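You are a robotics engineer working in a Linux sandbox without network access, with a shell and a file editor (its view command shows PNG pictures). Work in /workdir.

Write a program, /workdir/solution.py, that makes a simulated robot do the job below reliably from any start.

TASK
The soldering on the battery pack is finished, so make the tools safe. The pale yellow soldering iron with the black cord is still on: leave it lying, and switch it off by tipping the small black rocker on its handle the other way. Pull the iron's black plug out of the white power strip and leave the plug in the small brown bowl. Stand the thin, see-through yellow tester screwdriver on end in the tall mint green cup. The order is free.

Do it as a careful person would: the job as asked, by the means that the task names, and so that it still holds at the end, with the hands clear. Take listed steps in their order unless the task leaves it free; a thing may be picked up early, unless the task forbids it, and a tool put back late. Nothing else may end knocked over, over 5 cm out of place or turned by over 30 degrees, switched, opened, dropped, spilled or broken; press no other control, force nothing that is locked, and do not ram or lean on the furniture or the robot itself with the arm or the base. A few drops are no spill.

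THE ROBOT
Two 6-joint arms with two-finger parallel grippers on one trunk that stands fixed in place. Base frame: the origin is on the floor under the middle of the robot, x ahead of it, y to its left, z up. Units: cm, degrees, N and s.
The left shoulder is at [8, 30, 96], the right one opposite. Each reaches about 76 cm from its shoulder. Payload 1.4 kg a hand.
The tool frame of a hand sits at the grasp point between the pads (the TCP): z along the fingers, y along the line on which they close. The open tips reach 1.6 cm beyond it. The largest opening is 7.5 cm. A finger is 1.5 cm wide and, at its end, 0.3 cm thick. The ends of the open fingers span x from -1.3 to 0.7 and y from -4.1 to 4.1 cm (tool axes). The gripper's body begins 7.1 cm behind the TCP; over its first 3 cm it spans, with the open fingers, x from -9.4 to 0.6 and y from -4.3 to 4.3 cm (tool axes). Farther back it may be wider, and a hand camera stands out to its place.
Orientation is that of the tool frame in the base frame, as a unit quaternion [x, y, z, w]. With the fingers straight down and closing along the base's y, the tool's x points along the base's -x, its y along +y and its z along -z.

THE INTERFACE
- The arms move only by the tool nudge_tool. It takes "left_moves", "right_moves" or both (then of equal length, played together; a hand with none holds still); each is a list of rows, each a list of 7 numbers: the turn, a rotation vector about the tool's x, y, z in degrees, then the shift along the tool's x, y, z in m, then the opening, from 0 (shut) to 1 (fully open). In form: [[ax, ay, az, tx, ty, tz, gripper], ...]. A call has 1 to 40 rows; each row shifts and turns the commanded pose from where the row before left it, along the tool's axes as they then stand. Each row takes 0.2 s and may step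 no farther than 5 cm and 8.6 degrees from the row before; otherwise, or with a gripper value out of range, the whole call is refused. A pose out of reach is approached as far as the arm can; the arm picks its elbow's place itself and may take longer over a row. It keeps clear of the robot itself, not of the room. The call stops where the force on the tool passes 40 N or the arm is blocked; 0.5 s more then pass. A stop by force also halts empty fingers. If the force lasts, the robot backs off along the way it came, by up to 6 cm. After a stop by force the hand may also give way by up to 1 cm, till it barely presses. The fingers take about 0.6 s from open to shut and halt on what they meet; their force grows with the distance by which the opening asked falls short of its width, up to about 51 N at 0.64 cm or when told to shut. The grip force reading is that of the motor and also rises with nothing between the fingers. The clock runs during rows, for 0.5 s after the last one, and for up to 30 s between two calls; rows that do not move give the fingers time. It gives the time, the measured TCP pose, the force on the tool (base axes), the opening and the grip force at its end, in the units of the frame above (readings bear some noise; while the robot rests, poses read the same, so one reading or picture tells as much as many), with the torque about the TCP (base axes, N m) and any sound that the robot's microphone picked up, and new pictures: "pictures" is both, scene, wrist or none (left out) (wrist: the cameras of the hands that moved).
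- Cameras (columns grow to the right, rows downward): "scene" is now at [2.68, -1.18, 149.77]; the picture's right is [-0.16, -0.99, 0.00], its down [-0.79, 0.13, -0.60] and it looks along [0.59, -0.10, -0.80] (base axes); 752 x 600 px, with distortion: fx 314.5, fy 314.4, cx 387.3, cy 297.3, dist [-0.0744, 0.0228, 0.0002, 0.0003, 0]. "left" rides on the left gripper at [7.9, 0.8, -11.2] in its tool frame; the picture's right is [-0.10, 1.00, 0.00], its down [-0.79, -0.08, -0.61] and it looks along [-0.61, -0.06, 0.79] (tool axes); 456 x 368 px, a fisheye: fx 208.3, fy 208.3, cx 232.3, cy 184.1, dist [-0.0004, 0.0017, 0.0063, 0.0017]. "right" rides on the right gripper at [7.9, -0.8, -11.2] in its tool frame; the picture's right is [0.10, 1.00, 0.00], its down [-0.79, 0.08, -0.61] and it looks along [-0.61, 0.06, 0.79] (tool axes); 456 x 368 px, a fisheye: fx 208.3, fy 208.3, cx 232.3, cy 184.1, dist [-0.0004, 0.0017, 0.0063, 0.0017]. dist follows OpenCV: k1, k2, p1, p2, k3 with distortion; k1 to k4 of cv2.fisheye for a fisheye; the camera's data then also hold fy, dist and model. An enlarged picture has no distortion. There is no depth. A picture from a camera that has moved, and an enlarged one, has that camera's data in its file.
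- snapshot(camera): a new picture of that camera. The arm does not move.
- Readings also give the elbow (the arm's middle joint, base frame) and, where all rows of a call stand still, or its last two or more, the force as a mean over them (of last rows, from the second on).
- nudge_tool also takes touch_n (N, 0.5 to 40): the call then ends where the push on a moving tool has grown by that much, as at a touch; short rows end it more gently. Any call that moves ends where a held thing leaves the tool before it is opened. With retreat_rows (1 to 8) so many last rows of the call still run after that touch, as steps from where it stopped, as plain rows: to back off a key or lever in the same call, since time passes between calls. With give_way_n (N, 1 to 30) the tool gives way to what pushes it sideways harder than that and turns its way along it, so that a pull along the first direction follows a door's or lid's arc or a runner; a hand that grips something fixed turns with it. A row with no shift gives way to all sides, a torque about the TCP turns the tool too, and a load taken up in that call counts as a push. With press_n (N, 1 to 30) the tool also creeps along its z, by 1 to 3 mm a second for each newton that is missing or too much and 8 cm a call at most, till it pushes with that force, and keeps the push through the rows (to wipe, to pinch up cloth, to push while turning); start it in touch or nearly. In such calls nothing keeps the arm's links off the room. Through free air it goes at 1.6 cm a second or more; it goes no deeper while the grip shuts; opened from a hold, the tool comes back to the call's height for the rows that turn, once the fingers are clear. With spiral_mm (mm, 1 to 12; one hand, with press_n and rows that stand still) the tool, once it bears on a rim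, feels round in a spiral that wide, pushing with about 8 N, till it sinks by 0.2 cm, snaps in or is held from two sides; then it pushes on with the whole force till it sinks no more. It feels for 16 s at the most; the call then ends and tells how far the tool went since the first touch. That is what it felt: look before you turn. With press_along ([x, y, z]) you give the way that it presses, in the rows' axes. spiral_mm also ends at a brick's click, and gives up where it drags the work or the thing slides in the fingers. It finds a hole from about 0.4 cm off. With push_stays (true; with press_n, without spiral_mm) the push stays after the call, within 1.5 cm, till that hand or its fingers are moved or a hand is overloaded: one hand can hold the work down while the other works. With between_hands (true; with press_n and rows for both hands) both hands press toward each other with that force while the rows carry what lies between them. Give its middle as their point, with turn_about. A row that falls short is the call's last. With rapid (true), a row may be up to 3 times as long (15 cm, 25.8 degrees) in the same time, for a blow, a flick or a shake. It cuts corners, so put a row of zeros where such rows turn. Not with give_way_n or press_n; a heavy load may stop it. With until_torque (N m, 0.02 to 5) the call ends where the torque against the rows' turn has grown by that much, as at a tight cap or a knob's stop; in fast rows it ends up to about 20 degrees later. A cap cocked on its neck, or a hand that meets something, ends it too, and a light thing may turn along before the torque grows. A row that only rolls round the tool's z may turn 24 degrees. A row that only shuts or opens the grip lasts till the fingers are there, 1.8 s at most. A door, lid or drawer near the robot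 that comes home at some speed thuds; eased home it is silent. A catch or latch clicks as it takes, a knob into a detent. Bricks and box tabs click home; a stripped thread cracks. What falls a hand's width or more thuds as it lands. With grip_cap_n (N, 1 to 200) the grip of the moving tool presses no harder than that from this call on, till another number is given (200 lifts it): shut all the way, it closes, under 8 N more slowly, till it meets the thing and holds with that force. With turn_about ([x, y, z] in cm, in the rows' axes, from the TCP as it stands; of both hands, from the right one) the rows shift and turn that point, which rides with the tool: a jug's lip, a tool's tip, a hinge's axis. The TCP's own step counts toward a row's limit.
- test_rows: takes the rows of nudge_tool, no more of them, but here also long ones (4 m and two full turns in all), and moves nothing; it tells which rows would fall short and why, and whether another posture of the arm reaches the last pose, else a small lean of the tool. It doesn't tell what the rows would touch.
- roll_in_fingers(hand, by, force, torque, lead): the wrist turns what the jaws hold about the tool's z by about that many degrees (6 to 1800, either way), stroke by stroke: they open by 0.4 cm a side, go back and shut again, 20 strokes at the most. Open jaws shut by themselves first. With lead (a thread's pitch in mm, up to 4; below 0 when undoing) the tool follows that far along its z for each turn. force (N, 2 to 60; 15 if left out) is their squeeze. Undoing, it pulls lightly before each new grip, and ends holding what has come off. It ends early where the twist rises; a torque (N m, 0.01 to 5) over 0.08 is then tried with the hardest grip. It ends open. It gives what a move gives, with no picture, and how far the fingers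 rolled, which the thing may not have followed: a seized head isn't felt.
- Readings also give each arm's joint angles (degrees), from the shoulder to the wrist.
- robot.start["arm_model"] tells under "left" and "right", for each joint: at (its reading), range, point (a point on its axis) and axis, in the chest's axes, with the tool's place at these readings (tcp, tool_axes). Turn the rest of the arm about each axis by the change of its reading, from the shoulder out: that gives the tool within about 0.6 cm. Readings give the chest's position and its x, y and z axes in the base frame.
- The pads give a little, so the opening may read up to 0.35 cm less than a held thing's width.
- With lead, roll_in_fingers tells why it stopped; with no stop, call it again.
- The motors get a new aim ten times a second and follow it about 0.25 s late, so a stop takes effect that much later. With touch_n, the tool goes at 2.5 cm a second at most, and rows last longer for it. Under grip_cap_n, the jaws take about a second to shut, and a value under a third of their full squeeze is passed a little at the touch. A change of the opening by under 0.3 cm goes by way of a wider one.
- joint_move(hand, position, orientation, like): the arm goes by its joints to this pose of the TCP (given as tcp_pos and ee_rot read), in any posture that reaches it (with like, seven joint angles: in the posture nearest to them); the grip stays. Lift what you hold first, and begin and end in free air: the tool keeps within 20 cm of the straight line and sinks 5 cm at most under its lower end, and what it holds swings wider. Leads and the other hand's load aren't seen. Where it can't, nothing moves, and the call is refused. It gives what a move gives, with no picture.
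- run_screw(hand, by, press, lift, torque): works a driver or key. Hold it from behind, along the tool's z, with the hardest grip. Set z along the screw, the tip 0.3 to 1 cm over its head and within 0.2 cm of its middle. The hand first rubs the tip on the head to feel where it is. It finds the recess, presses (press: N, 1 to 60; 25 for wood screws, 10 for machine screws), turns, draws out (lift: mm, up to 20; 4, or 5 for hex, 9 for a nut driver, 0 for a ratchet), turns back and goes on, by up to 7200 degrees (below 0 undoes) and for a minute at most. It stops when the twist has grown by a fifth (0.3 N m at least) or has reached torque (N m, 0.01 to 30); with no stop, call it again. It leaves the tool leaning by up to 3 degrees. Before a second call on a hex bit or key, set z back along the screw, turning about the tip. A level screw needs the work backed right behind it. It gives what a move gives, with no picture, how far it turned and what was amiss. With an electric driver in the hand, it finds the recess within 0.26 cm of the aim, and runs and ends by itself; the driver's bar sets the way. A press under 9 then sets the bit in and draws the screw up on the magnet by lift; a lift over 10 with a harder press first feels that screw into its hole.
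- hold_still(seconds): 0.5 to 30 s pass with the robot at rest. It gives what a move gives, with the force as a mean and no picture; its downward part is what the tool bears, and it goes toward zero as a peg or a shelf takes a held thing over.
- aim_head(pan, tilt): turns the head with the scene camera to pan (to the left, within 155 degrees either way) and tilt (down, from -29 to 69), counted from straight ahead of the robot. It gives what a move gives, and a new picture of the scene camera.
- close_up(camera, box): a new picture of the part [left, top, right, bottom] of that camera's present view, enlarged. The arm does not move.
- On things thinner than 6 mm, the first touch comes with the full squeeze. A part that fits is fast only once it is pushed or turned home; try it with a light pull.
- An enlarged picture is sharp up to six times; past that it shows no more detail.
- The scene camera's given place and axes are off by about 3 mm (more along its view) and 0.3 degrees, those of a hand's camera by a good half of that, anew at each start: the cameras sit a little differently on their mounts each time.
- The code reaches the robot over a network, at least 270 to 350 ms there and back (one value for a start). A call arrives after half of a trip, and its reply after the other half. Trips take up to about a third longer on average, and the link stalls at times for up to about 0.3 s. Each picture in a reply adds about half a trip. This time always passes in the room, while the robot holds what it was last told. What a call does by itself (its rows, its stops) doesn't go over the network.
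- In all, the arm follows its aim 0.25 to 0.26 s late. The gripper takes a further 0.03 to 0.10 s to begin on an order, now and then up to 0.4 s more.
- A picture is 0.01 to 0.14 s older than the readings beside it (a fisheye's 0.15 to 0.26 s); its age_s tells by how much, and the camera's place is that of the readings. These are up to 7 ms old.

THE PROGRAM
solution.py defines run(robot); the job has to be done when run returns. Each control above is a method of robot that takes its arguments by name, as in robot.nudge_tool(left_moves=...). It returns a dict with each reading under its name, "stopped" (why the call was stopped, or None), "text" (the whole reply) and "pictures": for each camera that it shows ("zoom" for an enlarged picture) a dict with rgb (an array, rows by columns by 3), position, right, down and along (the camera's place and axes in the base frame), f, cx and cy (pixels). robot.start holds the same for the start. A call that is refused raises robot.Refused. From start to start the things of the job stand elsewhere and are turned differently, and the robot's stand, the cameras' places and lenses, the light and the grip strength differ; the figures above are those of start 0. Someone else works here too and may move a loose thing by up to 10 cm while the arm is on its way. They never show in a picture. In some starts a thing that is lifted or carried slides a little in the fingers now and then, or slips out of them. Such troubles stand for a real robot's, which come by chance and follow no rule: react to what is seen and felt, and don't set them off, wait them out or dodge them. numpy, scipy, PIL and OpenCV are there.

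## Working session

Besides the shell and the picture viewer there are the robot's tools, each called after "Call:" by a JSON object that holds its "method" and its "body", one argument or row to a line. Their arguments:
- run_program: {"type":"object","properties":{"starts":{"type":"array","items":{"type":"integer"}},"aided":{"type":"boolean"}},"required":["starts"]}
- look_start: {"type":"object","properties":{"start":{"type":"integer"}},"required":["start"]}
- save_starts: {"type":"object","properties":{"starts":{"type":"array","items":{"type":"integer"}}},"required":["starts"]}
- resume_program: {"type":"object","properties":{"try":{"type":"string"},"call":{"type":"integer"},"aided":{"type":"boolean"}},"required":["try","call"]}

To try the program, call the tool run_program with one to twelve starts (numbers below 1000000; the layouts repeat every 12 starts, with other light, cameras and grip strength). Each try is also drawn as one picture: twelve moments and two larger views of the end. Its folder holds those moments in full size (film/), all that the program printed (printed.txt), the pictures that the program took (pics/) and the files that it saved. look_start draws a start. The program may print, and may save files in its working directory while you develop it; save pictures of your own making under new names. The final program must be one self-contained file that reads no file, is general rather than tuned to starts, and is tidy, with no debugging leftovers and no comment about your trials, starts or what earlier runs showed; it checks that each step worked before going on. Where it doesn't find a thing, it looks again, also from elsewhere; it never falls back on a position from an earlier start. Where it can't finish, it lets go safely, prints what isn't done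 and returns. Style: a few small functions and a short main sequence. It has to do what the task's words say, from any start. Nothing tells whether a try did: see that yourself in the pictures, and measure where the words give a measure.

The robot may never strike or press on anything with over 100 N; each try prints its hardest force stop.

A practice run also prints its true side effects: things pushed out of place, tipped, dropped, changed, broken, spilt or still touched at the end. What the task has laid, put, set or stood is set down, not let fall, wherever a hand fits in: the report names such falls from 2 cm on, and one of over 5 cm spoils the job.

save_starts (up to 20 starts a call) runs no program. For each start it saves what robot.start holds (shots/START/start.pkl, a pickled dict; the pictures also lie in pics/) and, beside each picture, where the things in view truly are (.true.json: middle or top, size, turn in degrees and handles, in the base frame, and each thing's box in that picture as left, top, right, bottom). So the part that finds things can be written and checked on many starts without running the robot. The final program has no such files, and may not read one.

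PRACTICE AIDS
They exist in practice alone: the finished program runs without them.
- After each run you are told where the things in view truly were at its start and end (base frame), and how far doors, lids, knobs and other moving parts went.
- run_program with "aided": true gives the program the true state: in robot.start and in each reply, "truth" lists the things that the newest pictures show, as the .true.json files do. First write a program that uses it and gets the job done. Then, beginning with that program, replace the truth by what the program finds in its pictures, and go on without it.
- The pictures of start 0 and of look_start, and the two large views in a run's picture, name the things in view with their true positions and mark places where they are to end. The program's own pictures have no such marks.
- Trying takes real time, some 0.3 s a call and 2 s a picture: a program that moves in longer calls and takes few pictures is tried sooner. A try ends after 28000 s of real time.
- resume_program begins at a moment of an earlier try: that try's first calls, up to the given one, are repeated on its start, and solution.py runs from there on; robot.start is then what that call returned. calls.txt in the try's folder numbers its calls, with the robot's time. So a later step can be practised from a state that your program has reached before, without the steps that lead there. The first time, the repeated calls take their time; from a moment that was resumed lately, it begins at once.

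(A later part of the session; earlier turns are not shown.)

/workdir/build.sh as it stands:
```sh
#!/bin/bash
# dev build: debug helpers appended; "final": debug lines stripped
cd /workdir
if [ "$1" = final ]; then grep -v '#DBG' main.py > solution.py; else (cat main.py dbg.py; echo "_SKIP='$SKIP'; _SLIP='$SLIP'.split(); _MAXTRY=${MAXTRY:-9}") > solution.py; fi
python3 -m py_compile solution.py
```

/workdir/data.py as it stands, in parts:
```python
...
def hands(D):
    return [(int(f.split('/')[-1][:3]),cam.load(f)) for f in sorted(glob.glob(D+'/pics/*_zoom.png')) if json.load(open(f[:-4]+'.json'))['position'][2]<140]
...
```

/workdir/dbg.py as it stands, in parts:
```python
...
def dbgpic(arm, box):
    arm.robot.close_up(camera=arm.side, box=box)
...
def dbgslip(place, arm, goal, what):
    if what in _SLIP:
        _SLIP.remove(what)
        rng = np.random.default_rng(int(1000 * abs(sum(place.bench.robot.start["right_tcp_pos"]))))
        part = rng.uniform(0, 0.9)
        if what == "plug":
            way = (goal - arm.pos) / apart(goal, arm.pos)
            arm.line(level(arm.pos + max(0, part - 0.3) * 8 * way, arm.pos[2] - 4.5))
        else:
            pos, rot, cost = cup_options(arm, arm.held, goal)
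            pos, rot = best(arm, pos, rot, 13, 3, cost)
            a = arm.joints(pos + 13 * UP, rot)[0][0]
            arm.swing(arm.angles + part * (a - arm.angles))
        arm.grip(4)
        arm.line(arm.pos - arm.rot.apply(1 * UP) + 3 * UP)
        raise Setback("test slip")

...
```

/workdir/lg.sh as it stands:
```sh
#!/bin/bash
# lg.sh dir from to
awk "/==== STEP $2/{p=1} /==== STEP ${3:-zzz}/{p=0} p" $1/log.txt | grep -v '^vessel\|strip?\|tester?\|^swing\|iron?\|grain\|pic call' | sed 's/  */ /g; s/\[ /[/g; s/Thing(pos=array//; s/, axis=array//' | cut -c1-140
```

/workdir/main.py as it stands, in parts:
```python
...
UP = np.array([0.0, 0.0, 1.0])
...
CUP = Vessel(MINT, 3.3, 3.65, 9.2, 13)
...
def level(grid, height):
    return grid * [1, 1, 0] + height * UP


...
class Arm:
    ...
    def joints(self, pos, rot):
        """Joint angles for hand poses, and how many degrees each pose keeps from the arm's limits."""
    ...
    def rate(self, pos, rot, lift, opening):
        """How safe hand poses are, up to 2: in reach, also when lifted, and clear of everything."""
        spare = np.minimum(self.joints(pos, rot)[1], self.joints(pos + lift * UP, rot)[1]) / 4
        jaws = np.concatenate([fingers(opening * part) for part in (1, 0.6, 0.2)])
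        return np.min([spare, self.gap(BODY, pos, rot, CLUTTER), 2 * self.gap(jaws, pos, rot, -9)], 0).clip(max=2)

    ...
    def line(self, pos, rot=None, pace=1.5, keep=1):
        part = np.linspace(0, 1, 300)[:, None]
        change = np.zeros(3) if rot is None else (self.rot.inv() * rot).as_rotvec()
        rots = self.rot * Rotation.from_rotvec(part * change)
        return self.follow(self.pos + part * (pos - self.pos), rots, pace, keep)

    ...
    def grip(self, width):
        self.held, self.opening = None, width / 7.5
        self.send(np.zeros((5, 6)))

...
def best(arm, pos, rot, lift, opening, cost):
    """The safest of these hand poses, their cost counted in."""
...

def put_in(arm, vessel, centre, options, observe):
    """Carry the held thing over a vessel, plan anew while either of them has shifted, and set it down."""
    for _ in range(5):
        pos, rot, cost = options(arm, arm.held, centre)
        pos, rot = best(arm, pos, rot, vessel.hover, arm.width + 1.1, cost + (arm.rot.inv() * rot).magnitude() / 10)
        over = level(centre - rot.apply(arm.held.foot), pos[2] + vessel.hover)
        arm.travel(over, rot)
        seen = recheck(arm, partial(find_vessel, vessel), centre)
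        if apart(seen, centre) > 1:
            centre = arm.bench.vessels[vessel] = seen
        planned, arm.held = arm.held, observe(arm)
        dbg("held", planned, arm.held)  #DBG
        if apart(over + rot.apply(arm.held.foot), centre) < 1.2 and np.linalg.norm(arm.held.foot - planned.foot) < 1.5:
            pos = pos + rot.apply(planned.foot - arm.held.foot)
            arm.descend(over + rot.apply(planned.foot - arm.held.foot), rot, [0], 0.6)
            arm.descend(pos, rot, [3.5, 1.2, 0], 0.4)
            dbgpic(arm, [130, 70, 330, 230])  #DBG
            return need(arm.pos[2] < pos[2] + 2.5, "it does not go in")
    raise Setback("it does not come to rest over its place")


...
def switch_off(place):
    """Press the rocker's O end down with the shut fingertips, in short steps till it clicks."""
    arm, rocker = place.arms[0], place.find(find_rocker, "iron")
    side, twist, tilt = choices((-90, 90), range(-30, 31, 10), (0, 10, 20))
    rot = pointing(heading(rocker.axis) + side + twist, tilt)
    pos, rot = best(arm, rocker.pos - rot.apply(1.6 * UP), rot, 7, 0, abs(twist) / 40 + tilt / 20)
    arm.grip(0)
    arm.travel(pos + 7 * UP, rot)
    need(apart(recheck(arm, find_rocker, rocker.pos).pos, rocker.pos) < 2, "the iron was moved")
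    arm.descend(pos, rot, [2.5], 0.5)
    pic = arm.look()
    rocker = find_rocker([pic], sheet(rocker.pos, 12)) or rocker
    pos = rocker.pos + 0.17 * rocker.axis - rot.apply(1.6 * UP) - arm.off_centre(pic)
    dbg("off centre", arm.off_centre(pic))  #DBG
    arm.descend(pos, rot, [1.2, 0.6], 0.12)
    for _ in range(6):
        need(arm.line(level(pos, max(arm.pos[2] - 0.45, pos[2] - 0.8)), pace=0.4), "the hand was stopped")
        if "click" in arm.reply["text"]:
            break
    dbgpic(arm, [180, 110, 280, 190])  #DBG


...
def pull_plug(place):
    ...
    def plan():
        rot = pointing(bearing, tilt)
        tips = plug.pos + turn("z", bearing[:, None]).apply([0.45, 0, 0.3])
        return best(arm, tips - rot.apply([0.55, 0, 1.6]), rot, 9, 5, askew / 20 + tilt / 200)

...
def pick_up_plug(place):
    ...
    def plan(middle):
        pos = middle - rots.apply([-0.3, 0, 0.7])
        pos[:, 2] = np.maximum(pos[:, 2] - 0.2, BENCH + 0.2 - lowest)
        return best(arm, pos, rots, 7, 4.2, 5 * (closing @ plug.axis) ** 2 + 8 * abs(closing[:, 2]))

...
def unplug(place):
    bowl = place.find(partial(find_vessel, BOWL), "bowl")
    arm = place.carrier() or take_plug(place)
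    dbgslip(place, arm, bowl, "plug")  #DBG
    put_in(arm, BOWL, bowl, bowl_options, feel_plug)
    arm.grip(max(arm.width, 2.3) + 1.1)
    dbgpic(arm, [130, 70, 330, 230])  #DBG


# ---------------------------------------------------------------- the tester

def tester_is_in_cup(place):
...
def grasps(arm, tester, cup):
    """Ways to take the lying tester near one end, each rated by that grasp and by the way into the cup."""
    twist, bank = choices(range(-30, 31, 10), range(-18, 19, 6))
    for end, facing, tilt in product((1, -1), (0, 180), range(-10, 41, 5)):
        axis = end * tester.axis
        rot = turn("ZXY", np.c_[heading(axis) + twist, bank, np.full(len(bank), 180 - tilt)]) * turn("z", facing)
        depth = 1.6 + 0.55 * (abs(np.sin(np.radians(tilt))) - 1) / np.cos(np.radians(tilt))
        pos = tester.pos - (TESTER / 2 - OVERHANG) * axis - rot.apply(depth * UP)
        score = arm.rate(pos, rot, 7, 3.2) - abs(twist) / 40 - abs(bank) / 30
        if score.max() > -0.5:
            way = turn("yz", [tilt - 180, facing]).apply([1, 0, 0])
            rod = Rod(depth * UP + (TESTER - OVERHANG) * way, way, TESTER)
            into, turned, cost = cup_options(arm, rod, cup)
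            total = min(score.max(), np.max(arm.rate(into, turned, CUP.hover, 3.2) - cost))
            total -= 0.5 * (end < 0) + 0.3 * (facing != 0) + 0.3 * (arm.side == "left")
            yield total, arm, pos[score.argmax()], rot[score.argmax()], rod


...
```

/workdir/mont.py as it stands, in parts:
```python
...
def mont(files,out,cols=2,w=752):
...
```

View /workdir/pics/a.png

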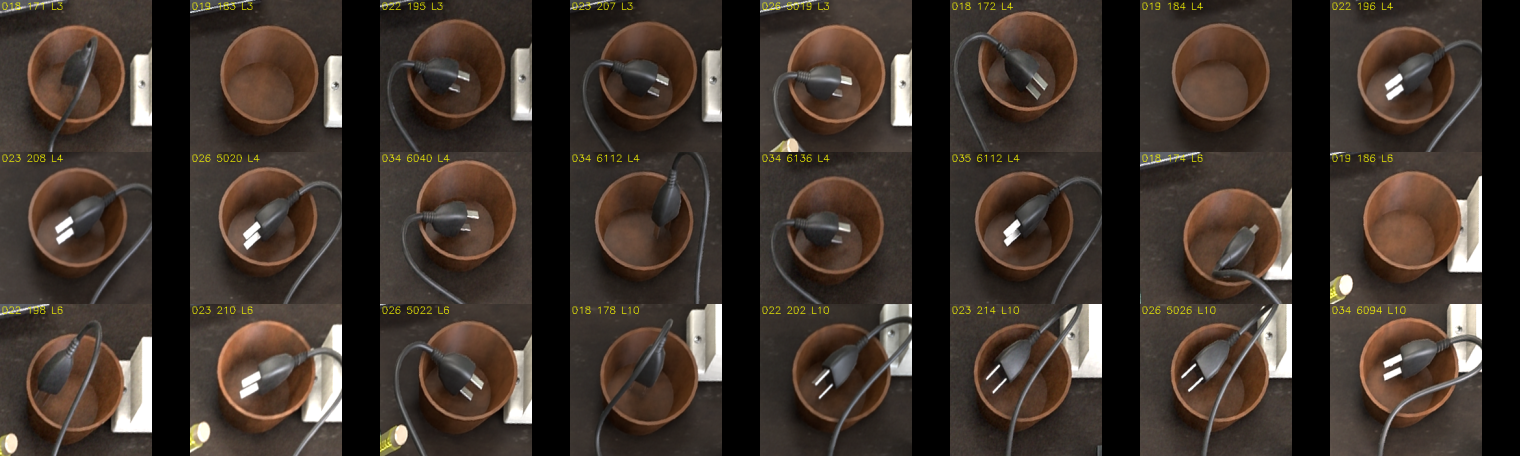

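```bash
cd /workdir && ./lg.sh runs/022_start198 unplug stow | cut -c1-150 | tail -22; cat > t18.py <<'E'
import sys,data,mont,glob
out=[]
for D in sys.argv[1:]:
    H=[(n,p) for n,p in data.hands(D)]; f0=H[0][1]['f']
    c=[D+'/pics/%03d_zoom.png'%n for n,p in H if 1.1<p['f']/f0<2 and p["position"][1]<-18 and p['position'][2]>80 and p['position'][0]>48]
    out+=c[1:3]
mont.mont(out,'pics/a.png',4,480)
E
python3 t18.py runs/022_start198 runs/035_start6112 runs/022_start195 runs/023_start210
```

```text
 mv 81.4 r 5 [73.24 -45.48 79.48] F [-0.9 -0.3 3.2] w 2.6 
 mv 86.9 r 21 [72.91 -45.53 86.25] F [-0.7 -0.9 -2.1] w 2.6 heard: pop
best right [72.87 -35.08 77.99] -5.61 62.59 [-5.4 68.59 50.64 -2.35 2.95 34.1 ] 0.8 0.28
 mv 90.5 r 13 [72.58 -37.62 86.38] F [2.6 -0.4 1.3] w 2.58 
look right True [-0.42 -0.27 -0.91 -2.5 2.44 2.75] tcp [74.05 -37.39 87.53]
RECHECK [73.3 -36.4 75. ]
held Rod(foot=array([2.15, -0.03, 1.84])([0.9 , 0. , 0.44]), length=5.7) Rod(foot=array([2.15, -0.03, 1.84]), axis=array([0.9 , 0. , 0.44]),
 mv 93.3 r 3 [72.22 -36.95 83.89] F [8.3 -1.1 -2.5] w 2.58 
 mv 94.9 r 4 [72.53 -36.97 86.08] F [3.9 0.1 -2.1] w 2.58 
 mv 97.2 r 7 [73.13 -35.45 83.69] F [-1.3 -1.2 1.6] w 2.58 
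 mv 99.2 r 6 [72.81 -35.19 79.05] F [-7.8 0.5 2.1] w 2.58 
 mv 100.7 r 3 [73.1 -35.2 78.43] F [-2.2 -0.5 2.8] w 2.58 
 mv 101.9 r 2 [73.14 -35.17 78.42] F [-1.1 -0.4 2.7] w 2.58 
 mv 103.2 r 2 [73.13 -35.15 78.4 ] F [-0.4 -1.2 3.6] w 2.58 
 mv 104.4 r 2 [73.13 -35.14 78.39] F [-3.8 -0.6 2.8] w 2.58 
 mv 105.7 r 2 [73.13 -35.13 78.38] F [3. -0.6 3.6] w 2.58 
 mv 108.2 r 5 [73.1 -34.82 78.34] F [-1.1 -0.7 2.7] w 3.67 
 mv 112.2 r 13 [72.98 -34.83 85.36] F [-0.7 -0.3 -2.8] w 3.67 
 mv 117.0 r 19 [37.93 -31.13 100.52] F [3. -0.2 1.6] w 3.67 
 mv 121.2 r 17 [16.47 -59.59 100.26] F [0.8 -0.3 -0.5] w 3.67 
FOUND bowl [73.22 -36.19 75. ]
in bowl [(9.1008, 2.2944692611064847)]
```

View /workdir/pics/a.png

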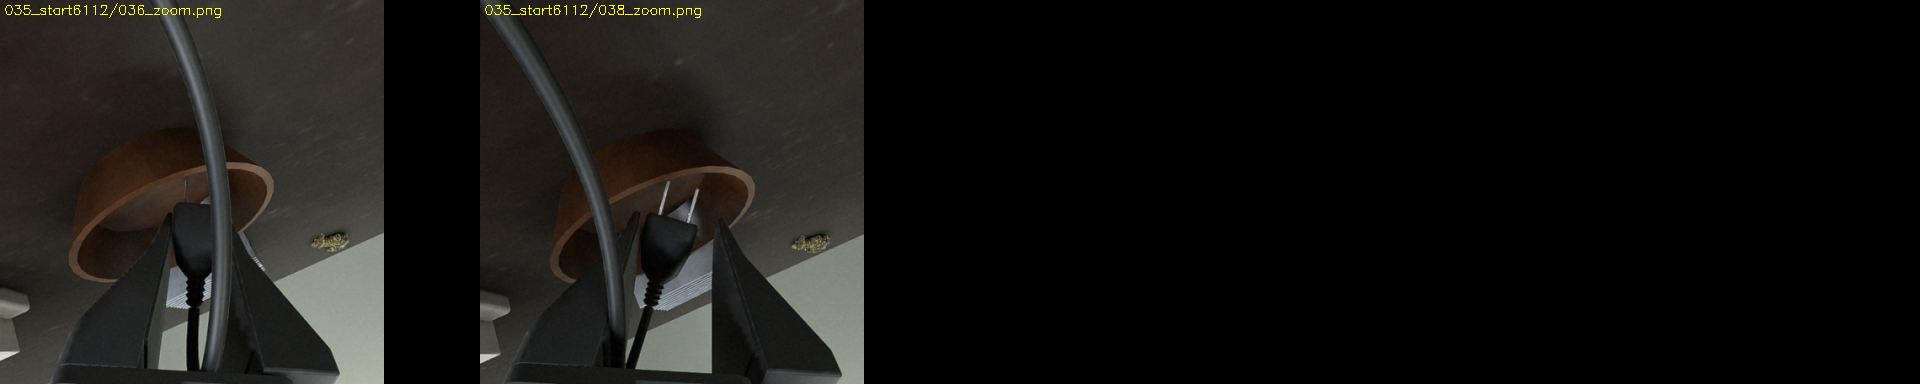

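```bash
cd /workdir && python3 - <<'E'
s=open('main.py').read()
def rep(a,b,n=1):
    global s
    assert s.count(a)==n,(a,s.count(a))
    s=s.replace(a,b)
rep('''        """How safe hand poses are, up to 2: in reach, also when lifted, and clear of everything."""
        spare = np.minimum(self.joints(pos, rot)[1], self.joints(pos + lift * UP, rot)[1]) / 4''',
'''        """How safe hand poses are, up to 2: in reach, also when shifted by `lift`, and clear of everything."""
        spare = np.minimum(self.joints(pos, rot)[1], self.joints(pos + lift, rot)[1]) / 4''')
rep('''        pos, rot = best(arm, pos, rot, vessel.hover, arm.width + 1.1, cost + (arm.rot.inv() * rot).magnitude() / 10)
        over = level(centre - rot.apply(arm.held.foot), pos[2] + vessel.hover)
''','''        lift = lift_over(vessel, centre, arm.held, pos, rot)
        pos, rot = best(arm, pos, rot, lift, arm.width + 1.1, cost + (arm.rot.inv() * rot).magnitude() / 10)
        over = pos + lift_over(vessel, centre, arm.held, pos, rot)
''')
rep('''def put_in(arm''','''def lift_over(vessel, centre, rod, pos, rot):
    """The shift from such poses to where the rod's foot hovers over the vessel's middle."""
    return level(centre - pos - rot.apply(rod.foot), vessel.hover)


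def put_in(arm''')
rep("rot, 7, 0, abs(twist)","rot, 7 * UP, 0, abs(twist)")
rep("rot, 9, 5, askew","rot, 9 * UP, 5, askew")
rep("rots, 7, 4.2,","rots, 7 * UP, 4.2,")
rep("arm.rate(pos, rot, 7, 3.2)","arm.rate(pos, rot, 7 * UP, 3.2)")
rep('''            total = min(score.max(), np.max(arm.rate(into, turned, CUP.hover, 3.2) - cost))
''','''            safety = arm.rate(into, turned, lift_over(CUP, cup, rod, into, turned), 3.2)
            total = min(score.max(), np.max(safety - cost))
''')
rep('''    arm.grip(max(arm.width, 2.3) + 1.1)
    dbgpic(arm, [130, 70, 330, 230])  #DBG
''','''    arm.grip(max(arm.width, 2.3) + 1.1)
    dbgpic(arm, [130, 70, 330, 230])  #DBG
    along_pads = arm.rot.apply(arm.rot.inv().apply(UP) * [1, 0, 1])     # so that they do not right the plug
    arm.line(arm.pos + 7 * along_pads)
    dbgpic(arm, [130, 70, 330, 230])  #DBG
''')
open('main.py','w').write(s)
d=open('dbg.py').read().replace("best(arm, pos, rot, 13, 3, cost)","best(arm, pos, rot, 13 * UP, 3, cost)")
open('dbg.py','w').write(d)
E
SKIP="switch_off stow_tester" ./build.sh
```

```text
(no output)
```

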